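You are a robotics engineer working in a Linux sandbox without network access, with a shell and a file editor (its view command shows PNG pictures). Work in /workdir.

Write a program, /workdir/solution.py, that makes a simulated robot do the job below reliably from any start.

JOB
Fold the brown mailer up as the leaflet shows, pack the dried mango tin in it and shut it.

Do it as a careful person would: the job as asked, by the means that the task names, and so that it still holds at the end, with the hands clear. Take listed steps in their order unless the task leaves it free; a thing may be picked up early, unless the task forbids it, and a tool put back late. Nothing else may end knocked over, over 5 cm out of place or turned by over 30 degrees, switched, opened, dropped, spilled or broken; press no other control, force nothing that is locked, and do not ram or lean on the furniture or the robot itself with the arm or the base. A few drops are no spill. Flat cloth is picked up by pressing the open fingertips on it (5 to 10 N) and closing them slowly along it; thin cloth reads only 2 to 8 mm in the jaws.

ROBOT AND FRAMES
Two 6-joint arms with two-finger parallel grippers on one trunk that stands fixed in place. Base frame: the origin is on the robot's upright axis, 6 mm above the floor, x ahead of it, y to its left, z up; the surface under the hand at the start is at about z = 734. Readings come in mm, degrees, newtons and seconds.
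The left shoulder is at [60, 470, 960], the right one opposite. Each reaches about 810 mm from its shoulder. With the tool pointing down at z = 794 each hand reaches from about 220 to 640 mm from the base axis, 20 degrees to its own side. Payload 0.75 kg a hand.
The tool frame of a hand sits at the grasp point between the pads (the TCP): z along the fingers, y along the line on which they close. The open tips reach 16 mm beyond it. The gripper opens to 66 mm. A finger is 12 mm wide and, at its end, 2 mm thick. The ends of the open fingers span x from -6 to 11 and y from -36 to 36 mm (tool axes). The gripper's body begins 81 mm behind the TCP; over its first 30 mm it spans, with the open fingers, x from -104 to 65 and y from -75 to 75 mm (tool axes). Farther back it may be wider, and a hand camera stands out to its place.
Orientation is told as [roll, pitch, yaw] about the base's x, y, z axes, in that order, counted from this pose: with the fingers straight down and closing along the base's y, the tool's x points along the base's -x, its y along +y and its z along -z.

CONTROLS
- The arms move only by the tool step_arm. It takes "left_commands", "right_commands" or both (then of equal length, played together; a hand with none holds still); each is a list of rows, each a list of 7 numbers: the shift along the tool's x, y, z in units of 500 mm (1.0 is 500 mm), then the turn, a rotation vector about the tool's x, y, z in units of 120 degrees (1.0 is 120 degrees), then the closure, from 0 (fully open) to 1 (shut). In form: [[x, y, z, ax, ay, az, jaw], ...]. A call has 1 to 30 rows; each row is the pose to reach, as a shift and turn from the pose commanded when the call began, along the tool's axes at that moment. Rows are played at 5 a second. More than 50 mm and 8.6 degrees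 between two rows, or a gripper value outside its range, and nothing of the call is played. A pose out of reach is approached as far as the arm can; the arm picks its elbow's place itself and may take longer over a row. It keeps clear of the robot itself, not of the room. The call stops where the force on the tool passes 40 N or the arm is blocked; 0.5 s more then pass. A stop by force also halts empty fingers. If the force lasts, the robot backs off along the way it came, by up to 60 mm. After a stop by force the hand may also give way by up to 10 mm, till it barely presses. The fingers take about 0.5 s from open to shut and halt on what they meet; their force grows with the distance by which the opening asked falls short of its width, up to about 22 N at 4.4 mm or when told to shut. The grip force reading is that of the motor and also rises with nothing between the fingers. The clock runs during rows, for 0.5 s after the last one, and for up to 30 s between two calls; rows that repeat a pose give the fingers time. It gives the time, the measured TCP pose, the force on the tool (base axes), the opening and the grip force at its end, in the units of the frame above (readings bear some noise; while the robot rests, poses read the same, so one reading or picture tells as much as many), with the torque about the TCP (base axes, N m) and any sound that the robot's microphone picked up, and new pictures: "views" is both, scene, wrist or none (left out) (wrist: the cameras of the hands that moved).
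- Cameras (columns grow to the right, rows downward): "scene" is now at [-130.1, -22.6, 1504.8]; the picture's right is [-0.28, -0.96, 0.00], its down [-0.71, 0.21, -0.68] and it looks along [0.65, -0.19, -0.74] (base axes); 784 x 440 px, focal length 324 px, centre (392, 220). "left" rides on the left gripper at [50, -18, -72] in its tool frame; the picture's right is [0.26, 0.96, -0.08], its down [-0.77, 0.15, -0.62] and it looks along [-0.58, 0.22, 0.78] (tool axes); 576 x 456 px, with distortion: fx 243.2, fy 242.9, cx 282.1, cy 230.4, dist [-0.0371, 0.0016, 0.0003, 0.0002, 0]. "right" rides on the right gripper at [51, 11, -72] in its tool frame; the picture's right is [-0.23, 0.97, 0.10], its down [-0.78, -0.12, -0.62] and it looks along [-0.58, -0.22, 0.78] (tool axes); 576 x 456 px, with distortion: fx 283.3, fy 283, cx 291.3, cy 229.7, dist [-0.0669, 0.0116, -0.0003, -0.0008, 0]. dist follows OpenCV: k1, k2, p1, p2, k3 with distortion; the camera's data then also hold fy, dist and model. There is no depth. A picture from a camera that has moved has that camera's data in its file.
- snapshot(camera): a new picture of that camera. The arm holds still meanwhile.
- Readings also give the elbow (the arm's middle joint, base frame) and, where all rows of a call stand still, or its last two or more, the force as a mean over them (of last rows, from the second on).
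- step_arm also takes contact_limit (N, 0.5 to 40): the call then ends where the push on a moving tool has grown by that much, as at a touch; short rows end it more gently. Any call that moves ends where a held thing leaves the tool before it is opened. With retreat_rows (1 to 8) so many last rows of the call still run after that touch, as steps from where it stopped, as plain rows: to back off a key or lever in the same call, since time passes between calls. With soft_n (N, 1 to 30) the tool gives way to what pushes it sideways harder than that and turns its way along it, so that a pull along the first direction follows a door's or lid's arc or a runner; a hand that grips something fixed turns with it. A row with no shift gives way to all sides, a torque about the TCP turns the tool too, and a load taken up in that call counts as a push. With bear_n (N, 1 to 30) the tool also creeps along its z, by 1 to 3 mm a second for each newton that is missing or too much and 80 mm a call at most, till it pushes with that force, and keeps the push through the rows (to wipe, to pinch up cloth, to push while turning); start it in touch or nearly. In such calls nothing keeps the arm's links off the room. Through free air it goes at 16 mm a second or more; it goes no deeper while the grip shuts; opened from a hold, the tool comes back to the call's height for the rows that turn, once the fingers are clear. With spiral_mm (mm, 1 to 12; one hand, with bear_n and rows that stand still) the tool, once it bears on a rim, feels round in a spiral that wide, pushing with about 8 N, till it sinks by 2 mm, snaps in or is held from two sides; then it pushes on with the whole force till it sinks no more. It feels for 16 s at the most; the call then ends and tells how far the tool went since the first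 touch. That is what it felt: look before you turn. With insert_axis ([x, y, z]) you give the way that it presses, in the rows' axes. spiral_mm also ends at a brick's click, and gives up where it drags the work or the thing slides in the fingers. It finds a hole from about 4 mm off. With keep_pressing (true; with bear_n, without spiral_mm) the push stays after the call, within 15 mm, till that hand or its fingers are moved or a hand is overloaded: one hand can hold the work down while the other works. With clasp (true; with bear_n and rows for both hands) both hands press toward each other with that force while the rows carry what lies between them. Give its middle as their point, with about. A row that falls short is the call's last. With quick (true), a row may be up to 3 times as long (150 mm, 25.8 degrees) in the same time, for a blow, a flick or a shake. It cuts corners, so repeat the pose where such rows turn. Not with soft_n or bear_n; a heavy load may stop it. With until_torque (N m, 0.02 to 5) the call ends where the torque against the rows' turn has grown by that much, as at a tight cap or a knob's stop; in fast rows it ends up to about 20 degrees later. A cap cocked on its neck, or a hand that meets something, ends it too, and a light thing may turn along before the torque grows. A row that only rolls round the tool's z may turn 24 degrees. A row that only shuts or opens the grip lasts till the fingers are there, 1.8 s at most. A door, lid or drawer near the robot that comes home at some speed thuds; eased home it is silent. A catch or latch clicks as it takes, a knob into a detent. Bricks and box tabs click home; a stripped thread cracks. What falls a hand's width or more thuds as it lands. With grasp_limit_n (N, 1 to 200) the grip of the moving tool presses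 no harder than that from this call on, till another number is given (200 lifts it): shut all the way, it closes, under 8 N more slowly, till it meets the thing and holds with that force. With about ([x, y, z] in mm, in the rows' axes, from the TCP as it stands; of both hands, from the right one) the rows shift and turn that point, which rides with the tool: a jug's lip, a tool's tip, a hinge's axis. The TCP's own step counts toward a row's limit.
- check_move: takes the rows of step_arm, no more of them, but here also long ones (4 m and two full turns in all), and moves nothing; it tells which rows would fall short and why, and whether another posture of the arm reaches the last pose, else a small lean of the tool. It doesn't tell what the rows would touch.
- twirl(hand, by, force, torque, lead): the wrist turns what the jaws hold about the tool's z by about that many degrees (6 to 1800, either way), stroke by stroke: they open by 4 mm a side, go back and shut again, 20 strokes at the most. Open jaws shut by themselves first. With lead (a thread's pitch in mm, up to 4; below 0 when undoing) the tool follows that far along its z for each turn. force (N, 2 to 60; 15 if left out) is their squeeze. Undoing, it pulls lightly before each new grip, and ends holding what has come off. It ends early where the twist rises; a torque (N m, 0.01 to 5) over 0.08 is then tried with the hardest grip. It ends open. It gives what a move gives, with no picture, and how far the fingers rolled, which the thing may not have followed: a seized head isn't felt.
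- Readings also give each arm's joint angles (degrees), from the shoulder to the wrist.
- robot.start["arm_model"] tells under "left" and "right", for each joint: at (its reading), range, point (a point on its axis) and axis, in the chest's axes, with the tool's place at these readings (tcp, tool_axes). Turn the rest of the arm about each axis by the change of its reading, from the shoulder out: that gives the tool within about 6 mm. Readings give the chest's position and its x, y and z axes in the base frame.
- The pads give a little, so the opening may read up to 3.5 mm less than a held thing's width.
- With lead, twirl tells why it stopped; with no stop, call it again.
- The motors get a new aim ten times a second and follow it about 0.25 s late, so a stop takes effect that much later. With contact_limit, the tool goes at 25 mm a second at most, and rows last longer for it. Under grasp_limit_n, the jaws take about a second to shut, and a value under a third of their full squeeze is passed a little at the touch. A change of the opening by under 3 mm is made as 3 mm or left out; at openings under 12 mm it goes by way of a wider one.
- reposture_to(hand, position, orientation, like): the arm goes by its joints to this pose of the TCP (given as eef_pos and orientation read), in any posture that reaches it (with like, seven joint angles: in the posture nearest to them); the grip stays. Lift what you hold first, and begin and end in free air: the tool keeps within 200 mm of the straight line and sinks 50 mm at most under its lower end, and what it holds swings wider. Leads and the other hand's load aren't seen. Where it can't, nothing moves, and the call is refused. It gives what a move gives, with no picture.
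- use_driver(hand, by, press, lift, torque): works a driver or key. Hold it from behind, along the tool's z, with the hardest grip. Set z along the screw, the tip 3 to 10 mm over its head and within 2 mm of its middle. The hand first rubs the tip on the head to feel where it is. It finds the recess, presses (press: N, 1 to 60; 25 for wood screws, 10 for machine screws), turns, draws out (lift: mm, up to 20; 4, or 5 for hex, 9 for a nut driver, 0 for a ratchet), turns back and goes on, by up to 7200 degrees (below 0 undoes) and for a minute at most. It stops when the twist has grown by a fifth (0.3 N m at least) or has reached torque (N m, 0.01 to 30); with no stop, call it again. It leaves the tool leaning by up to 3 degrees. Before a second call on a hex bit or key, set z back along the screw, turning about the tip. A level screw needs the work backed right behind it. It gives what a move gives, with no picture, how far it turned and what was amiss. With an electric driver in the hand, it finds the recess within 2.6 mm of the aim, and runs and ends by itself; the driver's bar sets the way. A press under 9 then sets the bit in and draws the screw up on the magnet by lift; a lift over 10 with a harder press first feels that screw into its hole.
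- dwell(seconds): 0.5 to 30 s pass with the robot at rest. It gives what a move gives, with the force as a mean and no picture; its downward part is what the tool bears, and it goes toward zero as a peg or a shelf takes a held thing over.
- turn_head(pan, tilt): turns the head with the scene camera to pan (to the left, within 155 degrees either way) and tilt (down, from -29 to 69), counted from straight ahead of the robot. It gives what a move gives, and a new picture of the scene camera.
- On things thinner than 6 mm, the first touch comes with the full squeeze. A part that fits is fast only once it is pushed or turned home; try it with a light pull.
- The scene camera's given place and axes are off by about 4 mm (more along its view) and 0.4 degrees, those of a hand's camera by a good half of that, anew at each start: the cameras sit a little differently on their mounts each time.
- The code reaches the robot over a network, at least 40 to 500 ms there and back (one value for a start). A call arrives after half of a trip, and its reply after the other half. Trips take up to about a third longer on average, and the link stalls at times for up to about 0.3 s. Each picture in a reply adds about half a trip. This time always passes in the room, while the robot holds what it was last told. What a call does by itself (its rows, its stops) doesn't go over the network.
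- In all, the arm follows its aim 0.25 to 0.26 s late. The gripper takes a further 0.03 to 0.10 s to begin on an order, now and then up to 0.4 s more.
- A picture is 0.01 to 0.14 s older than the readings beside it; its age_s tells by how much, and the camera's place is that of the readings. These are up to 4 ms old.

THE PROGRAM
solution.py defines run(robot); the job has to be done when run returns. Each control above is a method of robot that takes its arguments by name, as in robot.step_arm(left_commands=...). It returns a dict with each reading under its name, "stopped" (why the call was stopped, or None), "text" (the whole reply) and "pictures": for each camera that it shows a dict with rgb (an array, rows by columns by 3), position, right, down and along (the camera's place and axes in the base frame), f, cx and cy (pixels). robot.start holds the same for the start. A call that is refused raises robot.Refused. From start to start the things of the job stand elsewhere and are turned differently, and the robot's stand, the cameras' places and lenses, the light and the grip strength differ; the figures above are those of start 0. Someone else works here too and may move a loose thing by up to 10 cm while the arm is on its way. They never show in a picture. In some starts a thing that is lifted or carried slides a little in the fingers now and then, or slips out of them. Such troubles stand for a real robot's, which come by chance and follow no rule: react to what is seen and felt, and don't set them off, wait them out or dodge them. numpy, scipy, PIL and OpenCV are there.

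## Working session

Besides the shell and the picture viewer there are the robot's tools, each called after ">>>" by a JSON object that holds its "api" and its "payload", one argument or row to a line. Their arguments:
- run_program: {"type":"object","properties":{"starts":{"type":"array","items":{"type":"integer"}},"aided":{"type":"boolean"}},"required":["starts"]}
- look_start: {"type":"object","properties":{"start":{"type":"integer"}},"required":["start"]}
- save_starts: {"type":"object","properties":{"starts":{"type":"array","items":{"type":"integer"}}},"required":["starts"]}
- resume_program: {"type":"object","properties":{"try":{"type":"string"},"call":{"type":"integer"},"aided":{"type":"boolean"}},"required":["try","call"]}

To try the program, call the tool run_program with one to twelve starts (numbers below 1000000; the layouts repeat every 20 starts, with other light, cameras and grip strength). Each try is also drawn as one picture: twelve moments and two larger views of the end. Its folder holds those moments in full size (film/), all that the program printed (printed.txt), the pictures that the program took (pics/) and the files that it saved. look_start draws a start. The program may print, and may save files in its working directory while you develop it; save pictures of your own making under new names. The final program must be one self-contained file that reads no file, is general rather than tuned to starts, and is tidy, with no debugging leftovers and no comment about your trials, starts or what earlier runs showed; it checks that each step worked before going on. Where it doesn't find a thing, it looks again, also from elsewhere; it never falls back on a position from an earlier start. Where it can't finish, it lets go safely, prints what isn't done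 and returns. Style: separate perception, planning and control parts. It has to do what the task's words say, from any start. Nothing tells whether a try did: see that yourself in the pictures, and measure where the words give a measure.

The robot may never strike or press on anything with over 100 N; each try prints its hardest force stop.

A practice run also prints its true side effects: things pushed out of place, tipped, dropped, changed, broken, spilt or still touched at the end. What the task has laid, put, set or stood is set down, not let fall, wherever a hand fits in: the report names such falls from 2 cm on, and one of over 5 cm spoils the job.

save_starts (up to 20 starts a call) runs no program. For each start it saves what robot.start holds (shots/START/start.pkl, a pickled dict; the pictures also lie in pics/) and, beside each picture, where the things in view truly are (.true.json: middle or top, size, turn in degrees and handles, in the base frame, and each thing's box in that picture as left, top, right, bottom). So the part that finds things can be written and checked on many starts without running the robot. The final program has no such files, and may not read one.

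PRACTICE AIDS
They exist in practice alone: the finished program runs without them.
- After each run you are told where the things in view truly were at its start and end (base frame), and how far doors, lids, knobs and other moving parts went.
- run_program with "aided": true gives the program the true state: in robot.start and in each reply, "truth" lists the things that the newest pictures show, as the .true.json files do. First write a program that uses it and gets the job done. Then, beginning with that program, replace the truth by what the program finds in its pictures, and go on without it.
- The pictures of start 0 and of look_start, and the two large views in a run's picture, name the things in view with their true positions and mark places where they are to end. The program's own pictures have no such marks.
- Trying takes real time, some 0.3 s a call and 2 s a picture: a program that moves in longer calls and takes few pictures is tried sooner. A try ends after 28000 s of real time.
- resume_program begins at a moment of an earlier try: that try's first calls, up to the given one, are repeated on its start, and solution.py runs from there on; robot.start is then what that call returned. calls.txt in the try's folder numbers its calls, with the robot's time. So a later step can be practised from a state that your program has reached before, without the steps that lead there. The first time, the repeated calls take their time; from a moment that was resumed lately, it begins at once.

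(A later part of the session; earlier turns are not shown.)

```bash
cd /workdir && wc -l src/*.py && cat src/10_base.py src/20_mailer.py
```

```text
   74 src/10_base.py
  155 src/20_mailer.py
   91 src/30_arm.py
  314 src/40_belief.py
  201 src/45_find.py
   56 src/47_eyes.py
  227 src/50_plan.py
  204 src/55_choose.py
  173 src/60_control.py
  377 src/70_job.py
 1872 total
"""Fold the mailer, pack the tin and shut the lid.  Units: mm, degrees, newtons.

Parts: models (mailer, arm), perception, planning, control, and the job itself.
"""
import re
from collections import Counter, namedtuple
from contextlib import suppress
from copy import copy
from functools import lru_cache, partial
from itertools import product

import cv2
import numpy as np
from scipy.spatial.transform import Rotation

X, Y, Z = np.eye(3)
RAD = np.pi / 180
norm = np.linalg.norm


def sin(angle):
    return np.sin(np.radians(angle))


def cos(angle):
    return np.cos(np.radians(angle))


def atan2(y, x):
    return np.degrees(np.arctan2(y, x))


def acos(value):
    return np.degrees(np.arccos(np.clip(value, -1, 1)))


def wrap(angle, period=360):
    return (angle + period / 2) % period - period / 2


def unit(vector):
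    return vector / np.maximum(norm(vector, axis=-1, keepdims=True), 1e-9)


def dot(a, b):
    return (a * b).sum(-1)


def turn(vector):
    """Rotation matrices of rotation vectors."""
    vector = np.asarray(vector, float)
    return Rotation.from_rotvec(vector.reshape(-1, 3) * RAD).as_matrix().reshape(vector.shape + (3,))


def about(axis, angle):
    return turn(np.multiply.outer(angle, axis))


def turn_between(first, second):
    return Rotation.from_matrix(second @ first.T).as_rotvec() / RAD


def apply(matrix, vector):
    return (matrix @ np.asarray(vector, float)[..., None])[..., 0]


def grid(*axes):
    return np.stack(np.meshgrid(*axes, indexing='ij'), -1).reshape(-1, len(axes)).astype(float)


class Setback(Exception):
    """A step did not go as planned; it may be tried again."""


# ======================================================================================
# Model of the mailer.  Its frame: origin on the table under the middle of the floor,
# u along the front wall, v toward the lid.  Side -1 is at negative u, side +1 opposite.
# ======================================================================================
CARD = 3.0
Panel = namedtuple('Panel', 'parent pivot out outline')


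def rectangle(u0, u1, v0, v1):
    return [(u0, v0), (u1, v0), (u1, v1), (u0, v1)]


def mirrored(outline, su=1, sv=1):
    return [(su * u, sv * v) for u, v in outline[::su * sv]]


def cut_pattern():
    """The panels of the flat blank, each with its crease and its outline, parents first."""
    notch = [(0.1, -100), (5.5, -101.5), (9.5, -105.5), (11, -111.3), (87.4, -111.3), (87.4, -56.5)]
    tuck = [(75, 219), (74.6, 246), (72.6, 253.7), (68.7, 259.3), (63, 263.2), (54.5, 266.3)]
    ear = [(87.4, 59.6), (135.5, 59.6), (139.5, 64), (139.5, 93), (113, 106.5), (87.4, 108.5)]
    wing = [(79.5, 113), (89, 116), (99, 123.5), (107, 132.5), (114.5, 143.5), (123, 159), (123, 197),
            (79.5, 213)]
    inner = [(202, 18.7), (205, 21.2), (205, 39), (202, 41.4), (202, 51.3), (150.7, 54.2)]
    rows = [('floor', None, 0, Y, rectangle(-90.7, 90.7, -56.5, 56.5)),
            ('front', 'floor', 56.5, -Y, notch + mirrored(notch, -1)),
            ('back', 'floor', 56.5, Y, rectangle(-87.4, 87.4, 56.5, 109.5)),
            ('lid', 'back', 109.5, Y, rectangle(-79.5, 79.5, 109.5, 219)),
            ('tuck', 'lid', 219, Y, tuck + mirrored(tuck, -1))]
    for s in (-1, 1):
        rows += [(('front ear', s), 'front', 87.4, s * X, mirrored(ear, s, -1)),
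                 (('back ear', s), 'back', 87.4, s * X, mirrored(ear, s)),
                 (('wing', s), 'lid', 79.5, s * X, mirrored(wing, s)),
                 (('outer', s), 'floor', 90.7, s * X, mirrored(rectangle(90.7, 143.8, -57.8, 57.8), s)),
                 (('top', s), ('outer', s), 143.8, s * X, mirrored(rectangle(143.8, 150.7, -53.9, 53.9), s)),
                 (('inner', s), ('top', s), 150.7, s * X, mirrored(mirrored(inner, 1, -1) + inner, s))]
    index = {row[0]: k for k, row in enumerate(rows)}
    return index, [Panel(index.get(parent), out * reach + Z * CARD / 2, out, np.array(outline, float))
                   for _, parent, reach, out, outline in rows]


PANEL, PANELS = cut_pattern()
N_MAILER = 3 + len(PANELS)
SLOTS = [np.array(mirrored(rectangle(81.2, 85.8, 18.2, 42), su, sv)[::-1]) for su in (-1, 1) for sv in (-1, 1)]
SHEET_ORIGIN, SHEET_SCALE = np.array([-220, -130]), 4


def draw_sheet():
    sheet = np.full((420 * SHEET_SCALE, 440 * SHEET_SCALE), 255, np.uint8)
    for k, outline in [(k, panel.outline) for k, panel in enumerate(PANELS)] + [(255, slot) for slot in SLOTS]:
        cv2.fillPoly(sheet, [np.int32(np.round((outline - SHEET_ORIGIN) * SHEET_SCALE))], k)
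    return sheet


SHEET = draw_sheet()


def panel_at(points):
    """Which panel lies at these places of the flat blank (255: none)."""
    cell = np.clip((points[..., :2] - SHEET_ORIGIN) * SHEET_SCALE + .5, 0, np.array(SHEET.shape[::-1]) - 1)
    return SHEET[cell[..., 1].astype(int), cell[..., 0].astype(int)]


def sample_edges(spacing=5):
    """Points along all outlines: their panel, their place on the blank and their outward normal."""
    rows = []
    for k, outline in [(k, panel.outline) for k, panel in enumerate(PANELS)] + [(0, slot) for slot in SLOTS]:
        for a, b in zip(outline, np.roll(outline, -1, 0)):
            count, (du, dv) = int(norm(b - a) / spacing), unit(b - a)
            rows += [(k, *(a + (b - a) * (i + .5) / count), CARD / 2, dv, -du, 0) for i in range(count)]
    rows = np.array(rows)
    return rows[:, 0].astype(int), rows[:, 1:4], rows[:, 4:]


def sample_faces(spacing=12):
    points = grid(np.arange(-198, 199, spacing), np.arange(-106, 265, spacing), [CARD / 2])
    points = points[panel_at(points) < 255]
    return panel_at(points).astype(int), points


def lineage():
    """[i, k] tells whether the crease of panel k moves panel i."""
    moved = np.eye(len(PANELS), dtype=bool)
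    for k, panel in enumerate(PANELS[1:], 1):
        moved[k] |= moved[panel.parent]
    return moved


EDGE_PANEL, EDGE_POINT, EDGE_NORMAL = sample_edges()
FACE_PANEL, FACE_POINT = sample_faces()
MOVED_BY = lineage()
PIVOTS = np.array([panel.pivot for panel in PANELS])
AXES = np.cross([panel.out for panel in PANELS], Z)


def crease(name):
    """Where a crease's angle is kept in a mailer's state."""
    return 3 + PANEL[name]


class Mailer:
    """The mailer in one state: x, y, table height, yaw, then the angles of all creases."""

    def __init__(self, state):
        self.state = state = np.array(state[:N_MAILER], float)
        self.origin, self.yaw = state[:3], state[3]
        bends = turn(AXES * state[3:, None])
        self.R, self.t = np.empty_like(bends), np.empty_like(PIVOTS)
        self.R[0], self.t[0] = about(Z, self.yaw), self.origin
        for k, panel in enumerate(PANELS[1:], 1):
            self.R[k] = self.R[panel.parent] @ bends[k]
            self.t[k] = self.t[panel.parent] + (self.R[panel.parent] - self.R[k]) @ panel.pivot
        self.axes = self.R[0]

    def __getitem__(self, name):
        return self.state[crease(name)]

    def bent(self, angles):
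        state = self.state.copy()
        for name, angle in angles.items():
            state[crease(name)] = angle
        return Mailer(state)

    def placed(self, x, y, yaw):
        return Mailer(np.r_[x, y, self.state[2], yaw, self.state[4:]])

    def unplaced(self):
        return Mailer(np.r_[0, 0, 0, 0, self.state[4:]])

    def locate(self, panels, points):
        """Where places of the flat blank are now."""
        return apply(self.R[panels], points) + self.t[panels]

    def world(self, points):
        return np.asarray(points, float) @ self.axes.T + self.origin

    def local(self, points):
        return (points - self.origin) @ self.axes

    def surface(self):
        return np.vstack([self.locate(FACE_PANEL, FACE_POINT), self.locate(EDGE_PANEL, EDGE_POINT)[::2]])

    def cast(self, eye, rays):
        """The distance and the panel of the first card that each ray meets."""
        starts = np.einsum('kji,kj->ki', self.R, eye - self.t)[:, None]
        ways = rays @ self.R
        depth = (CARD / 2 - starts[..., 2]) / np.where(abs(ways[..., 2]) < 1e-6, 1e-6, ways[..., 2])
        hit = panel_at(starts + depth[..., None] * ways) == np.arange(len(PANELS))[:, None]
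        depth = np.where(hit & (depth > 0), depth, np.inf)
        return depth.min(0), depth.argmin(0)


FLAT = Mailer(np.zeros(N_MAILER))
```

```bash
cd /workdir && cat src/70_job.py
```

```text
# ======================================================================================
# The job
# ======================================================================================
class Job:
    def __init__(self, robot):
        self.robot, self.belief = robot, Belief()
        self.arms, self.eyes, self.plan = Arms(robot, self.belief), Eyes(self.belief), Planner(self.belief)
        self.locked, self.parked, self.packed = set(), False, False

    @property
    def mailer(self):
        return self.belief.mailer

    def look(self, outcome=None):
        return self.eyes.track(self.arms.pictures(), outcome or {})

    def hand_at(self, direction):
        """The hand on the side to which this direction of the mailer points."""
        return 'left' if (self.mailer.axes @ direction)[1] > 0 else 'right'

    def travel(self, goals, mailer=None):
        routes = {}
        for hand, goal in goals.items():
            other = OTHER[hand]
            obstacles = [body(other, goals.get(other, self.arms.aim(other))), self.plan.tin_points(), (mailer or self.mailer).surface()]
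            poses = self.plan.route(hand, self.arms.aim(hand), goal, np.vstack(obstacles))
            routes[hand] = [(self.arms.joints(hand, pose), pose.gap) for pose in poses]
        self.arms.swing(routes)

    def follow(self, paths, **options):
        """Move along paths that are given in the mailer's frame."""
        mailer = self.mailer
        self.arms.move({hand: [in_world(pose, mailer) for pose in path] for hand, path in paths.items()}, **options)

    def approach(self, poses):
        before = self.mailer
        self.travel({hand: in_world(pose, before) for hand, pose in poses.items()})
        self.look()
        if norm((self.mailer.state - before.state)[:4] * [1, 1, 0, 3]) > 20:
            raise Setback('the mailer has been moved')

    def touch_down(self, poses):
        self.approach({hand: shifted(pose, HOVER * Z) for hand, pose in poses.items()})
        self.arms.land({hand: in_world(pose, self.mailer) for hand, pose in poses.items()})
        self.follow({hand: [pose._replace(push=pose.push / 2), pose] for hand, pose in poses.items()})

    def lift_off(self, hands, height=HOVER):
        self.arms.move({hand: [shifted(self.arms.aim(hand), rise * Z) for rise in (2, height)] for hand in hands})

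    def survey(self):
        for hand in HANDS:
            find_fingers(View(hand, self.robot.start, self.belief), self.belief, self.robot.start)
        self.travel({hand: rest_pose(hand) for hand in HANDS})
        self.robot.turn_head(pan=0, tilt=52)
        self.eyes.survey(self.arms.pictures())
        self.crosswise = self.plan.station(self.mailer, (0, 180), (0, 65, 0), crosswise_trials)
        walled = self.mailer.bent({'front': 88, 'back': 88, 'lid': -25, 'tuck': 60})
        self.lengthwise = self.plan.station(walled, (-90,), (0, 0, 0), lengthwise_trials)

    def locate_tin(self, reply):
        self.belief.tin = None
        self.belief.tin = find_tin(self.eyes.views(reply), self.belief.x[2], self.belief.site.free)
        if self.belief.tin is None:
            raise Setback('the tin is not to be seen')

    def pick_tin(self, hand, flip, lean):
        place = self.belief.tin
        self.travel({hand: shifted(tin_grip(hand, place + flip * Z, self.belief.x[2], lean), 50 * Z)})
        for _ in range(3):
            self.locate_tin(self.arms.pictures())
            miss = self.belief.tin - place
            miss[2] = wrap(miss[2], 180)
            if norm(miss) > 30:
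                raise Setback('the tin has been moved')
            self.belief.tin = place = place + miss
            grip = tin_grip(hand, place + flip * Z, self.belief.x[2], lean)
            self.arms.move({hand: [shifted(grip, 40 * Z)]})
            if norm(miss) < 4:
                break
        self.arms.move({hand: [grip]}, stride=8)
        if self.arms.actual(hand).p[2] > grip.p[2] + 8:
            raise Setback('a finger came down on the tin')
        self.arms.move({hand: [grip._replace(gap=0)]}, pause=2)
        if not 50 < self.arms.actual(hand).gap < 60:
            raise Setback('the tin is not in the fingers')

    def park_tin(self):
        trials = [(hand, in_world(pose, state)) for state, poses in ((self.crosswise, crosswise_trials), (self.lengthwise, lengthwise_trials))
                  for hand, pose in poses(state)]
        place = self.plan.parking([self.mailer, self.crosswise, self.lengthwise], trials, self.lengthwise.state[[0, 1, 3]])
        self.parked = place is None
        if self.parked:
            return
        _, hand, flip, lean = self.plan.tin_grips([self.belief.tin, place])
        self.pick_tin(hand, flip, lean)
        down = tin_grip(hand, place + flip * Z, self.belief.x[2], lean)._replace(gap=0)
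        self.arms.move({hand: [shifted(self.arms.aim(hand), 16 * Z)]})
        self.arms.move({hand: [shifted(down, 16 * Z)]}, stride=20)
        self.arms.move({hand: [down._replace(push=-6 * Z)]}, stride=6)
        self.arms.move({hand: [down._replace(gap=OPEN)]}, pause=2)
        self.belief.tin, self.parked = place, True
        self.arms.move({hand: [shifted(self.arms.aim(hand), 50 * Z)]}, stride=12)

    def drag_blank(self):
        spots, states = self.plan.drag(self.crosswise)
        own = self.mailer.unplaced()
        self.touch_down({hand: Pose(spot, self.mailer.axes.T @ drag_pose(hand, own, spot).R, 0, -12 * Z)
                         for hand, spot in spots.items()})
        self.arms.move(drag_paths(spots, [self.mailer.placed(*state.origin[:2], state.yaw) for state in states]), stride=15)
        self.belief.reset([0, 1, 3], states[-1].state[[0, 1, 3]], [8, 8, 4])
        self.lift_off(spots)

    def work(self, hand, path, holder, **options):
        self.follow({hand: path, OTHER[hand]: braced(holder, path)}, **options)

    def lift_lid(self):
        """With the other hand holding the blank down, bend the lid up so that it stays off the table."""
        hand = self.hand_at(Y)
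        for attempt, (lean, force) in enumerate(((14, 9), (18, 8), (12, 9), (22, 8))):
            slide, lift, leave = prise_paths(hand, lean, force)
            holder = self.plan.holder(OTHER[hand], [(0, 10)], [self.mailer], slide + lift[-1:])
            self.touch_down({hand: slide[0]} if attempt else {hand: slide[0], OTHER[hand]: holder})
            for path, stride in ((slide[1:], 3), (lift, 10), (leave, 25)):
                self.work(hand, path, holder, stride=stride)
            self.belief.loosen(5, 2)
            self.look(LID_UP)
            if lid_is_up(self.mailer):
                break
        self.lift_off(HANDS)

    def crease_tuck(self):
        flat = self.mailer.bent({'back': 0, 'lid': 0})
        hinge = Hinge(flat, 'tuck', 0)
        hand = self.hand_at(Y)
        fold = fold_path(hand, hinge, 33, 25, 125, gap=40)
        holder = self.plan.holder(OTHER[hand], [(0, 165)], [flat.bent({'tuck': 125})], fold[::2])
        self.approach({hand: spatula(hand, Y, hinge.at(65, 15)), OTHER[hand]: shifted(holder, 50 * Z)})
        self.follow({hand: [spatula(hand, Y, hinge.at(radius, 0) + 7 * Z) for radius in (60, 32)]}, stride=12)
        self.follow({OTHER[hand]: [shifted(holder, 0), holder]}, stride=10)
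        self.work(hand, fold, holder, stride=4)
        self.work(hand, [spatula(hand, Y, hinge.at(33, 80, 2)), spatula(hand, Y, hinge.at(70, 25))], holder)
        self.lift_off([OTHER[hand]], 50)

    def raise_walls(self, lasts=(150, 150)):
        hinges = [Hinge(FLAT, name, 24) for name in ('front', 'back')]
        (front, back), (a, b) = hinges, [self.hand_at(hinge.out) for hinge in hinges]
        if self.mailer['back'] < 40:
            path = [spatula(a, -Y, front.at(radius, 0) + 3 * Z) for radius in (68, 46)] + fold_path(a, front, 45, 12, 26, gap=OPEN)
            path += fold_path(a, front, 41, 45, 130, gap=40) + overfold_path(a, front, EARS_TOUCH)[:1]
            holder = self.plan.holder(b, [(24, 18)], [self.mailer.bent({'front': angle}) for angle in (90, 140)], path[::2])
            self.travel({a: in_world(shifted(path[0], 12 * Z), self.mailer)})
            seesaw = self.plan.holder(b, [(24, 128)], [self.mailer], path[:1])
            self.touch_down({b: seesaw})
            self.follow({a: path[:2]}, stride=6)
            self.follow({b: [shifted(seesaw, 30 * Z), shifted(holder, HOVER * Z), shifted(holder, 0), holder]}, stride=12)
            self.work(a, path[2:], holder, stride=3.5)
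            self.belief.expect({'front': EARS_TOUCH}, 3)
            self.lift_off([b])
            path = chain_path(b, self.mailer, range(10, 65, 9))
            self.travel({b: in_world(shifted(path[0], HOVER * Z), self.mailer)})
            self.follow({b: path}, stride=10)
            self.belief.expect({'front': 141, 'back': 98, 'lid': 10}, 4.5)
            self.belief.expect({('front ear', side): -12 for side in (-1, 1)}, 4.5)
            self.belief.loosen(8, 3)
            self.look()
            self.follow({b: fold_path(b, back, WALL_RADIUS, 100, EARS_TOUCH)}, stride=3.5)
        else:
            self.approach({hand: spatula(hand, hinge.out, hinge.at(110, 15), AJAR) for hand, hinge in zip((a, b), hinges)})
            self.follow({hand: fold_path(hand, hinge, WALL_RADIUS, 60, EARS_TOUCH) for hand, hinge in zip((a, b), hinges)}, stride=3.5)
        self.follow({hand: overfold_path(hand, hinge, last) for hand, hinge, last in zip((a, b), hinges, lasts)}, stride=2, pause=8)
        self.follow({hand: [spatula(hand, hinge.out, hinge.at(radius, angle, 3), AJAR) for radius, angle in ((37, 125), (37, 90), (60, 35), (110, 20))]
                     for hand, hinge in zip((a, b), hinges)})

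    def pinch_front(self, hand, lean):
        self.approach({hand: shifted(wall_pinch(hand, self.mailer, lean), 45 * Z)._replace(gap=40)})
        pinch = wall_pinch(hand, self.mailer, lean)
        self.follow({hand: [pinch._replace(gap=40), pinch]}, stride=10, pause=2)
        if not .5 < self.arms.actual(hand).gap < 6:
            raise Setback('the front wall is not in the fingers')
        return pinch

    def place_tray(self, goal):
        """Slide and turn the mailer by its front wall."""
        def grips(hand, lean):
            pinch, start = wall_pinch(hand, self.mailer, lean), self.mailer
            return [in_world(pinch, start.placed(*(start.origin + (goal.origin - start.origin) * share)[:2],
                                                 start.yaw + wrap(goal.yaw - start.yaw) * share))
                    for share in np.linspace(0, 1, 7)]

        hand, lean = min(product(HANDS, (10, 0, 20, -10)), key=lambda way: self.plan.effort(way[0], grips(*way)))
        self.pinch_front(hand, lean)
        path = grips(hand, lean)
        self.arms.move({hand: path + [path[-1]._replace(gap=40)]}, stride=10, twist=4)
        self.lift_off([hand], 45)
        self.belief.reset([0, 1, 3], goal.state[[0, 1, 3]], [8, 8, 4])

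    def fold_ear(self, ear, last=162):
        hand = self.hand_at(ear[1] * X)
        path = ear_path(hand, self.mailer, ear, last)
        holder = self.plan.holder(OTHER[hand], [(-25 * ear[1], -10)], [self.mailer], path[-3:])
        self.travel({hand: in_world(path[0], self.mailer)})
        self.touch_down({OTHER[hand]: holder})
        self.work(hand, ear_path(hand, self.mailer, ear, last)[:-1], holder, stride=5)
        self.work(hand, ear_path(hand, self.mailer, ear, last)[-1:], holder, stride=10)
        self.lift_off([OTHER[hand]], 60)

    def loosen_side(self, side):
        hand = self.hand_at(side * X)
        path = loosen_path(hand, side)
        self.travel({hand: in_world(shifted(path[0], 10 * Z), self.mailer)})
        pinch = self.pinch_front(OTHER[hand], 10)
        self.follow({OTHER[hand]: [tilted(pinch, side)], hand: path[:1]}, stride=8)
        self.follow({hand: path[1:2]}, stride=10)
        self.follow({OTHER[hand]: [pinch, pinch._replace(push=-HOLD * Z)], hand: path[1:3]}, stride=8)
        self.work(hand, path[3:], pinch._replace(push=-HOLD * Z), stride=6)
        self.follow({OTHER[hand]: [pinch, pinch._replace(gap=40)]})
        self.lift_off([OTHER[hand]], 45)

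    def fold_side(self, side):
        hand = self.hand_at(side * X)
        other = OTHER[hand]
        stand, roll, squeeze, sink = side_paths(hand, side)
        second = -side in self.locked
        hold = clamp_path if second else squaring_path
        self.approach({hand: shifted(stand[0], 10 * Z), other: hold(other, self.mailer, -side)[0]})
        path = hold(other, self.mailer, -side)
        self.follow({other: path}, stride=8 if second else 4)
        self.work(hand, stand, path[-1], stride=7)
        self.work(hand, roll, path[-1], stride=4, twist=3)
        if second:
            self.follow({other: path[::-1] + [shifted(path[0], -50 * side * X)]}, stride=12)
        self.follow({hand: squeeze}, stride=4, twist=3, pause=2)
        if not 7 < self.arms.actual(hand).gap < 11:
            raise Setback('the side wall does not close round its ears')
        self.arms.clicks = 0
        self.follow({hand: sink[:1]}, pause=15)
        self.follow({hand: sink[1:]}, twist=.7, pause=5)
        if not self.arms.clicks:
            raise Setback('the tabs do not click into their slots')
        self.locked.add(side)
        self.follow({hand: seat_path(hand, side)}, stride=10, pause=12)
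        self.lift_off(HANDS, 40)

    def fold_wing(self, side, last=160):
        hand = self.hand_at(side * X)
        landing, holder = prop_path(OTHER[hand], -side)
        self.travel({hand: in_world(shifted(wing_path(hand, self.mailer, side, last)[0][0], 15 * side * X), self.mailer)})
        self.touch_down({OTHER[hand]: landing})
        self.follow({OTHER[hand]: [holder]}, twist=3)
        self.belief.expect({'lid': min(self.mailer['lid'], -20)}, 4.5)
        self.look()
        sweep, leave = wing_path(hand, self.mailer, side, last)
        self.work(hand, sweep, holder, stride=5)
        self.work(hand, leave, holder, stride=12)
        self.follow({OTHER[hand]: [landing]}, twist=4)
        self.lift_off([OTHER[hand]], 65)

    def carry(self, hand, path, **options):
        self.follow({hand: path}, **options)
        if not 50 < self.arms.actual(hand).gap < 60:
            raise Setback('the tin has slipped from the fingers')

    def pack_tin(self):
        box = self.mailer.state[[0, 1, 3]]
        (_, hand, flip, lean), way = min((self.plan.tin_grips([self.belief.tin, box + way * Z]), way) for way in (0, 180))
        self.pick_tin(hand, flip, lean)
        mailer = self.mailer
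        held = in_mailer(shifted(self.arms.aim(hand), 16 * Z), mailer)
        grip = in_mailer(tin_grip(hand, mailer.state[[0, 1, 3]] + (way + flip) * Z, mailer.origin[2], lean), mailer)
        path = packing_path(grip, np.sign(held.p[0]))
        wide = shifted(held, X * (max(held.p[0], path[0].p[0], key=abs) - held.p[0]))
        self.belief.tin = None
        self.carry(hand, [held, wide, path[0]], stride=20)
        self.look()
        self.carry(hand, path[1:3], stride=20)
        self.carry(hand, path[3:], stride=8)
        if self.arms.actual(hand).p[2] > self.mailer.world(path[-1].p)[2] + 8:
            raise Setback('the tin does not go down into the tray')
        self.packed = True
        self.follow({hand: [path[-1]._replace(gap=63, push=0 * Z)]}, pause=2)
        self.follow({hand: [pose._replace(gap=63) for pose in path[-2:0:-1]]}, stride=12)

    def shut_lid(self):
        hand = min(HANDS, key=lambda hand: self.plan.effort(hand, [in_world(pose, self.mailer) for pose in shutting_path(hand, self.mailer)]))
        self.approach({hand: shutting_path(hand, self.mailer)[0]})
        self.follow({hand: shutting_path(hand, self.mailer) + pressing_path(hand)}, stride=4, twist=3, pause=8)
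        self.lift_off([hand], 40)

    def lies_at(self, goal, point, slack=1):
        miss = np.r_[(self.mailer.world(point) - goal.world(point))[:2], wrap(self.mailer.yaw - goal.yaw)]
        return (abs(miss) < np.multiply([15, 30, 7], slack)).all()

    def undone(self):
        """The steps that are still to do, in their order."""
        mailer = self.mailer
        if not self.parked:
            yield Step('put the tin aside', self.park_tin, {})
        if min(mailer['front'], mailer['back']) < 62:
            if mailer['front'] < 40 and not self.lies_at(self.crosswise, BLANK_MIDDLE, 2.5 if lid_is_up(mailer) else 1):
                yield Step('lay the blank straight', self.drag_blank, {})
            if not lid_is_up(mailer):
                yield Step('get the lid off the table', self.lift_lid, {})
            if mailer['tuck'] < 30 and mailer['back'] < 30:
                yield Step('crease the tuck', self.crease_tuck, {'tuck': 65})
            yield Step('raise the front and back walls', self.raise_walls, WALLS_UP)
        if not self.packed and not self.lies_at(self.lengthwise, 0 * X, 1.7):
            yield Step('turn the tray to face the robot', partial(self.place_tray, self.lengthwise), {})
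        for ear in EARS:
            if mailer[ear] < 68:
                yield Step(f'fold {called(ear)} in', partial(self.fold_ear, ear), {ear: 88})
        for side in sorted({-1, 1} - self.locked):
            if mailer['outer', side] < 5:
                yield Step(f'get {called(("side", side))} off the table', partial(self.loosen_side, side),
                           {('outer', side): 12, ('top', side): 6, ('inner', side): 6})
            yield Step(f'roll {called(("side", side))} over and lock it', partial(self.fold_side, side), locked_side(side))
        for side in (-1, 1):
            if mailer['wing', side] < 76:
                yield Step(f'fold {called(("wing", side))}', partial(self.fold_wing, side), {('wing', side): 88})
        if not self.packed:
            yield Step('pack the tin', self.pack_tin, {})
        if mailer['lid'] < 85:
            yield Step('shut the lid', self.shut_lid, {'lid': 91, 'tuck': 89})

    def back_off(self):
        """Let go, and draw the fingers out the way they point."""
        for hand in HANDS:
            pose = self.arms.actual(hand)
            if pose.p[2] < self.belief.x[2] + 135:
                free = pose._replace(gap=OPEN if pose.gap > 30 else 40 if pose.gap > 1 else 0)
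                with suppress(Setback):
                    self.arms.move({hand: [free, shifted(free, 15 * Z - 50 * pose.R[:, 2])]}, stride=12)

    def inspect(self, outcome):
        hoped = self.mailer.bent(outcome)
        focus = hoped.world(BLANK_MIDDLE * (hoped['back'] < 40)) * [1, .7, 1]
        self.travel({hand: watch_pose(hand, focus) for hand in HANDS}, hoped)
        self.belief.loosen(4, 2, 3)
        for side in self.locked:
            self.belief.expect(locked_side(side), 1.5)
        self.look(outcome)

    def complete(self):
        tries = Counter()
        while step := next(self.undone(), None):
            tries[step.name] += 1
            if tries[step.name] > ATTEMPTS:
                return
            self.attempt(step)

    def attempt(self, step):
        try:
            step.action()
        except Setback as setback:
            print(f'Trying to {step.name}: {setback}.')
            self.back_off()
        self.inspect(step.outcome)


ATTEMPTS = 5
EARS = [(ear, side) for side in (1, -1) for ear in ('front ear', 'back ear')]
LID_UP = {'back': 7, 'lid': 3}
WALLS_UP = {'front': 87, 'back': 77, 'lid': -12, 'tuck': 50, **dict(zip(EARS, (-12, -4) * 2))}
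Step = namedtuple('Step', 'name action outcome')


def lid_is_up(mailer):
    return Hinge(mailer, 'tuck', 0).centre[2] > 17


def locked_side(side):
    return dict.fromkeys(['front', 'back'] + [(name, side) for name in ('outer', 'top', 'inner')], 90)


def called(part):
    return f'the {"left" if part[1] < 0 else "right"} {part[0]}'
```

```bash
cd /workdir && cat src/50_plan.py src/30_arm.py
```

```text
# ======================================================================================
# Planning: the paths of the fingers, in the mailer's own frame
# ======================================================================================
HOLD, FEEL, CREASE_TORQUE = 18., 4., 1.3
HOVER, AJAR = 25., 7.
WALL_RADIUS, EARS_TOUCH = 38., 136.


def attitude(hand, heading=0., lean=0., back=0., spin=0.):
    """Tool axes: leaning to the hand's own side and back toward the robot, then turned by heading."""
    s = SIDE[hand]
    return about(Z, heading) @ about(X, -s * lean) @ about(Y, -back) @ about(Z, -s * spin) * [-1, 1, -1]


def rest_pose(hand):
    return Pose(np.array([270, 370 * SIDE[hand], 975.]), attitude(hand, spin=70), OPEN)


def watch_pose(hand, focus):
    return Pose(np.array([max(focus[0] - 25, 290), focus[1] + 190 * SIDE[hand], focus[2] + 180]),
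                attitude(hand, 0, 34, -3, 70), OPEN)


def in_world(pose, mailer):
    return Pose(mailer.world(pose.p), mailer.axes @ pose.R, pose.gap, mailer.axes @ pose.push)


def in_mailer(pose, mailer):
    return Pose(mailer.local(pose.p), mailer.axes.T @ pose.R, pose.gap, mailer.axes.T @ pose.push)


def shifted(pose, shift):
    return Pose(pose.p + shift, pose.R, pose.gap)


def tin_grip(hand, place, height, lean):
    """Across the tin's width, leaning along its length."""
    R = attitude(hand, place[2] - 90, lean, spin=90)
    return Pose(np.r_[place[:2], height + 21] + 11 * R[:, 2], R, OPEN)


class Hinge:
    """Polar coordinates round one crease, at some place along it."""

    def __init__(self, mailer, name, along):
        own, panel = mailer.unplaced(), PANELS[PANEL[name]]
        self.centre = own.locate(panel.parent, panel.pivot + along * abs(np.cross(panel.out, Z)))
        self.out, self.up = own.R[panel.parent] @ panel.out, own.R[panel.parent][:, 2]
        self.torque = CREASE_TORQUE * np.ptp(panel.outline @ np.cross(panel.out, Z)[:2])

    def radial(self, angle):
        return cos(angle) * self.out + sin(angle) * self.up

    def at(self, radius, angle, behind=0.):
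        return self.centre + radius * self.radial(angle) - behind * self.radial(angle + 90)


def spatula(hand, out, tip, gap=OPEN, push=np.zeros(3), lean=54, back=0):
    """A hand that leans toward out, with the tip of its lower finger at tip."""
    R = attitude(hand, atan2(out[1], out[0]) - 90 * SIDE[hand], lean, back)
    return Pose(tip - SIDE[hand] * R[:, 1] * gap / 2, R, gap, push)


def prise_paths(hand, lean, force):
    """Slide along the table against the end of the flat lid; lift it by friction; let go."""
    hinge, lever, arc = Hinge(FLAT, 'back', 0), 210, 160

    def pose(beyond, rise, inward=0., upward=0., lean=lean):
        angle = rise / lever / RAD
        return spatula(hand, Y, hinge.at(lever + beyond, angle), lean=lean,
                       push=upward * hinge.radial(angle + 90) - inward * hinge.radial(angle))

    lift = [pose(-5, 2 * share - 1, force, FEEL * (share - 1)) for share in np.linspace(.2, 1, 6) ** 2]
    lift += [pose(-5 - 2 * share, arc * share, force, hinge.torque / lever * min(4 * share, 1))
             for share in np.linspace(np.sqrt(2.5 / arc), 1, 9) ** 2]
    return [pose(9, 0, 0, -FEEL), pose(-5, -1, force, -FEEL)], lift, [pose(14, arc * .9), pose(16, 22, lean=54)]


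def chain_path(hand, mailer, angles):
    """Raise the back wall by pushing under the end of the lid, which gives a little at its own crease."""
    hinge, path = Hinge(mailer, 'back', 14), []
    for angle in angles:
        lid = Hinge(mailer.bent({'back': angle}), 'lid', 14)
        bend = min(.6 * angle, 20)
        path.append(spatula(hand, Y, lid.at(95, bend, 4), AJAR, lid.radial(bend + 90) * hinge.torque / 140))
    path += [fold_path(hand, hinge, radius, 90, 90)[0] for radius in (110, 75, WALL_RADIUS)]
    return [spatula(hand, Y, hinge.at(radius, 0) + 4 * Z, AJAR) for radius in (195, 153)] + path


def wall_pinch(hand, mailer, lean=0):
    """Astride the top of the front wall."""
    top = Hinge(mailer, 'front', -45 * SIDE[hand]).at(54, mailer['front'])
    return Pose(top - 20 * Z, attitude(hand, 90, lean, spin=90), 0)


def tilted(pose, side):
    """Lift the mailer a little, one of its sides more than the other."""
    return Pose(pose.p + 15 * Z, about(Y, -3 * side) @ pose.R, pose.gap)


def ear_path(hand, mailer, ear, last):
    """Come down behind an ear, sweep it far enough round to spring back square, and leave upward."""
    hinge = Hinge(mailer, ear, 76 if ear[0] == 'back ear' else -76)
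    out, path = ear[1] * X, []
    for angle in np.linspace(mailer[ear] - 22, last, 12):
        back = np.interp(angle, (30, 120), (0, 15) if ear[0] == 'back ear' else (18, 0))
        tip = np.r_[hinge.at(40, angle, 2 + 4 * abs(cos(angle)))[:2], np.interp(angle, (0, 80, 160), (11, 16, 13))]
        path.append(spatula(hand, out, tip, AJAR, hinge.radial(angle + 90) * hinge.torque / 40, 48, back))
    return [shifted(path[0], 30 * (Z + out))] + path + [shifted(path[-3], 50 * Z + 10 * out)]


def squaring_path(hand, mailer, side):
    """Press the two folded ears of one side down, a finger on each, which draws both walls upright."""
    path = []
    for share in (0, .3, .6, 1):
        own = mailer.unplaced().bent({wall: mailer[wall] + (92 - mailer[wall]) * share for wall in ('front', 'back')})
        near, far = (own.locate(PANEL[ear, side], [128 * side, 99 * way, CARD / 2])
                     for ear, way in (('front ear', -1), ('back ear', 1)))
        path.append(Pose((near + far) / 2, attitude(hand, atan2(*(far - near)[1::-1]), 8, spin=90),
                         min(norm(far - near) - 2, OPEN), -6 * share * Z))
    return [shifted(path[0], 25 * Z)] + path + [path[-1]._replace(push=-HOLD * Z)]


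def clamp_path(hand, mailer, side):
    """Take hold of a finished side wall."""
    R = attitude(hand, 90 - 90 * side - 90 * SIDE[hand], 2, 15)
    return [Pose(np.array([87.3 * side, -16, z]), R, gap, -down * Z)
            for z, gap, down in ((75, 30, 0), (24, 30, 0), (24, 0, 0), (24, 0, 10))]


def loosen_path(hand, side):
    """Reach under a side that is held off the table, and bend it so that it stays off."""
    hinge, out = Hinge(FLAT, ('outer', side), -30), side * X
    path = [spatula(hand, out, hinge.at(radius, 0) + 3 * Z) for radius in (132, 96)]
    return path + fold_path(hand, hinge, 94, 14, 55, gap=OPEN) + [spatula(hand, out, hinge.at(135, 32))]


def side_paths(hand, side):
    """Stand a side up; roll it over with one finger while the other backs it; squeeze it low down and push it home."""
    hinge, out = Hinge(FLAT, ('outer', side), -20), side * X

    def astride(*rows):
        return [spatula(hand, out, np.array([(92 if gap else 88) * side, v, z]), gap, -push * out - down * Z, lean, back)
                for v, z, gap, lean, back, push, down in rows]

    stand = [spatula(hand, out, hinge.at(radius, 0) + 5 * Z, AJAR) for radius in (135, 100)]
    stand += [fold_path(hand, hinge, radius, angle, angle)[0] for radius, angle in ((90, 20), (82, 45), (78, 68), (70, 88))]
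    roll = astride((-20, 37, 55, 54, 0, 3, 0), (-20, 30, 51, 32, 6, 4, 2), (-17, 25, 45, 18, 11, 4, 2))
    squeeze = astride((-13, 17, 42, 8, 15, 2, 2), (-12, 11, 40, 3, 15, 0, 2), (-12, 11, 20, 2, 15, 0, 1), (-12, 11, 0, 0, 15, 0, 1))
    return stand, roll, squeeze, astride((-12, 11, 0, 0, 15, 0, 20), (-12, 10, 0, -10, 15, 0, 20))


def seat_path(hand, side):
    """Let go of a rolled side wall and press on the inner edge of its top."""
    return [spatula(hand, side * X, np.array([u * side, v, z]), gap, -down * Z, lean, back)
            for u, v, z, gap, down, lean, back in (
                (88, -12, 11, 0, 8, 0, 15), (103, -12, 12, 32, 0, 2, 15), (103, -12, 68, 32, 0, 6, 15),
                (80, 0, 68, 0, 0, 45, 10), (80, 0, 56, 0, 8, 45, 10), (80, 0, 55, 0, 24, 45, 10))]


def prop_path(hand, side):
    """Press on the floor, then straighten up till the side of the gripper props the lid."""
    return [Pose(np.array([4 * side, -10, CARD + 1]), attitude(hand, 90 - 90 * side - 90 * SIDE[hand], 20, back, 90), 0, -HOLD * Z)
            for back in (13, 0)]


def wing_path(hand, mailer, side, last):
    """Reach behind a wing and sweep it round, following the lid as it gives way; then come back out."""
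    def pose(angle, radius, load):
        lid = min(mailer['lid'], np.interp(angle, (95, 160), (mailer['lid'], -30)))
        hinge = Hinge(mailer.bent({'lid': lid}), ('wing', side), 165)
        return spatula(hand, side * X, hinge.at(radius, angle, 2 + 5 * abs(cos(angle))), AJAR,
                       load * hinge.radial(angle + 90) * hinge.torque / radius, 56, np.interp(angle, (60, 140), (0, 12)))

    first = mailer['wing', side] - 25
    path = [pose(angle, np.interp(angle, (90, 160), (31, 35)), k > 0) for k, angle in enumerate(np.linspace(first, last, 13))]
    return [shifted(path[0], 35 * side * X)] + path, [pose(120, 34, 0), pose(80, 34, 0), pose(40, 60, 0)]


def packing_path(grip, side):
    """Take the tin low to the side of the tray, just over the wall, tilted clear of the lid, and down to the floor."""
    return [Pose(grip.p + [u * side, v, z], about(X, tilt) @ grip.R, 0, -down * Z) for u, v, z, tilt, down in (
        (185, -12, 16, 0, 0), (175, -12, 72, 9, 0), (0, -12, 72, 9, 0), (0, -8, 35, 5, 0), (0, -2, 12, 1, 0), (0, -1, CARD, 0, 6))]


def lid_pose(hand, tip, gap, tilt, lean, push=np.zeros(3)):
    """Jaws across the lid's creases, with the tip of the front finger at tip."""
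    R = about(X, tilt)
    return Pose(tip + R[:, 1] * gap / 2, R @ attitude(hand, 90, lean, spin=90), gap, push)


def shutting_path(hand, mailer):
    """Come down astride the lid's end so that one finger bends the tuck in; take both down till the tuck is inside."""
    path = []
    for lid, tuck, gap, tilt, lean, down in (
            (mailer['lid'], mailer['tuck'], 55, 4, 32, 0), (-8, 80, 55, 2, 30, 2), (-5, 102, 50, 0, 27, 4),
            (2, 118, 34, 0, 25, 5), (16, 120, 34, 0, 22, 5), (30, 120, 36, 2, 18, 4), (45, 120, 36, 15, 15, 3),
            (58, 120, 36, 28, 12, 2), (70, 116, 38, 38, 10, 2)):
        tip = Hinge(mailer.bent({'lid': lid}), 'tuck', -15 * SIDE[hand]).at(33, tuck, 2)
        path.append(lid_pose(hand, tip, gap, tilt, lean, -down * Z))
    return [shifted(path[0], 25 * Z)] + path


def pressing_path(hand):
    """Swing the front finger off the tuck while the other one presses the lid home."""
    return [lid_pose(hand, np.array([-15 * SIDE[hand], v, z]) - about(X, tilt)[:, 1] * gap, gap, tilt, 12, -down * Z)
            for v, z, gap, tilt, down in ((-17, 77, 40, 22, 3), (-19, 71, 54, 6, 4), (-22, 57, 56, 0, 6), (-22, 55, 56, 0, 14))]


def braced(holder, path, share=.5):
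    """The holding hand pushes back against a share of what the working hand pushes along the table."""
    return [holder._replace(push=holder.push - share * pose.push * [1, 1, 0]) for pose in path]


def fold_path(hand, hinge, radius, first, last, count=None, gap=AJAR):
    """Push a flap round its crease, against its spring."""
    return [spatula(hand, hinge.out, hinge.at(radius, angle, 2), gap,
                    hinge.radial(angle + 90) * hinge.torque / radius)
            for angle in np.linspace(first, last, count or int(abs(last - first) / 15) + 2)]


def overfold_path(hand, hinge, last):
    """Bend a wall far enough inward to spring back upright; toward the end its ears ride up on the side walls."""
    path = fold_path(hand, hinge, WALL_RADIUS, EARS_TOUCH, last, 4)
    return [pose._replace(push=pose.push * load) for pose, load in zip(path, (1, 1.5, 1.8, 1.8))]


# ======================================================================================
# Model of the arms
# ======================================================================================
HANDS = ('left', 'right')
OTHER = {'left': 'right', 'right': 'left'}
SIDE = {'left': 1, 'right': -1}
SHOULDER = {hand: np.array([60.1, 470 * SIDE[hand], 959.9]) for hand in HANDS}
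UPPER_ARM, FOREARM, HAND_LENGTH = np.array([60., 0, 300]), 300., 199.7
JOINT_LOW, JOINT_HIGH = np.array([-175, -104, 2, -175, -105, -175]), np.array([175, 70, 178, 175, 126, 175])
TIP = np.array([3.4, 0, 16.5])
OPEN = 66.
DECK = np.array([[[-300, -600, 840], [155, 600, 895]]], float)

Pose = namedtuple('Pose', 'p R gap push', defaults=(0., np.zeros(3)))
Pose.__doc__ = 'A hand: the point between its fingertips, its axes, its opening, the force it exerts.'


class Chain:
    """The links of one arm at the joint angles q."""

    def __init__(self, hand, q):
        s = -SIDE[hand]
        steps = turn([s * q[0] * Z, q[1] * Y, q[2] * Y, s * q[3] * Z, q[4] * Y, s * q[5] * Z])
        frames = [steps[0]]
        for step in steps[1:]:
            frames.append(frames[-1] @ step)
        self.upper, self.fore, self.R = frames[1], frames[2], frames[5]
        self.elbow = SHOULDER[hand] + self.upper @ UPPER_ARM
        self.wrist = self.elbow + self.fore[:, 2] * FOREARM
        self.tcp = self.wrist + self.R[:, 2] * HAND_LENGTH
        self.tip = self.tcp + self.R @ TIP
        self.axes = apply(np.array(frames), [s * Z, Y, Y, s * Z, Y, s * Z])
        joints = np.array([SHOULDER[hand]] * 2 + [self.elbow] + [self.wrist] * 3)
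        self.levers = np.cross(self.axes, self.tip - joints)


def solve_joints(hand, tip, R):
    """Joint angles for fingertip poses, and how far each is from the end of the arm's reach."""
    s, upper, crank = -SIDE[hand], norm(UPPER_ARM), atan2(UPPER_ARM[0], UPPER_ARM[2])
    wrist = tip - R @ (TIP + Z * HAND_LENGTH) - SHOULDER[hand]
    span = norm(wrist, axis=-1)
    waist, slope = atan2(wrist[..., 1], wrist[..., 0]), acos(wrist[..., 2] / span)
    near = acos((upper ** 2 + span ** 2 - FOREARM ** 2) / (2 * upper * span))
    far = acos((FOREARM ** 2 + span ** 2 - upper ** 2) / (2 * FOREARM * span))
    W = np.swapaxes(about(Z, waist) @ about(Y, slope + far), -1, -2) @ R
    q = [s * waist, slope - near - crank, near + far + crank, s * atan2(W[..., 1, 2], W[..., 0, 2]),
         acos(W[..., 2, 2]), s * atan2(W[..., 2, 1], -W[..., 2, 0])]
    return np.stack(q, -1), upper + FOREARM - span


def flipped_wrist(q):
    return wrap(q * [1, 1, 1, 1, -1, 1] + [0, 0, 0, 180, 0, 180])


@lru_cache(maxsize=512)
def hand_boxes(hand, gap):
    """Boxes round a hand, as low and high corners from its fingertips: fingers first, camera last."""
    slices = [(-8, 8, 9, -16, 0), (-15, 12, 16, -32, -16), (-22, 18, 22, -50, -32), (-30, 26, 25, -96, -50)]
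    boxes = [[(x0, min(s * gap / 2, s * (gap / 2 + thick)), z0), (x1, max(s * gap / 2, s * (gap / 2 + thick)), z1)]
             for x0, x1, thick, z0, z1 in slices for s in (-1, 1)]
    eye = -15 * SIDE[hand]
    boxes += [[(-26, -76, -128), (24, 76, -94)], [(-44, -22, -165), (22, 22, -96)],
              [(-32, -32, -250), (30, 32, -160)], [(-108, -23, -158), (-44, 23, -102)],
              [(24, eye - 20, -118), (66, eye + 20, -82)]]
    return np.array(boxes, float)


@lru_cache(maxsize=512)
def hand_points(hand, gap):
    """Points on the outside of a hand, from its fingertips: 32 on the fingers, then the body."""
    rings = [(-5, 5, 2, 0), (-13, 10, 11, -22), (-21, 17, 22, -47), (-30, 26, 25, -73)]
    fingers = [(x, s * (gap / 2 + y), z)
               for x0, x1, thick, z in rings for s in (-1, 1) for x in (x0, x1) for y in (0, thick)]
    body = [grid(*(np.linspace(a, b, int((b - a) / 30) + 2) for a, b in zip(*box)))
            for box in hand_boxes(hand, gap)[8:]]
    return np.vstack([fingers] + body)


def box_distance(points, boxes):
    """The distance from each point to the nearest box; below zero inside."""
    beyond = np.maximum(boxes[:, 0] - points[..., None, :], points[..., None, :] - boxes[:, 1])
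    return (norm(np.maximum(beyond, 0), axis=-1) + np.minimum(beyond.max(-1), 0)).min(-1)


def box_hides(eye, points, boxes):
    """Whether any box lies between the eye and each point."""
    way = (points - eye)[:, None, None] + 1e-9
    cuts = (boxes - eye) / way
    return (np.maximum(cuts.min(2).max(-1), 0) < np.minimum(cuts.max(2).min(-1), 1)).any(1)
```

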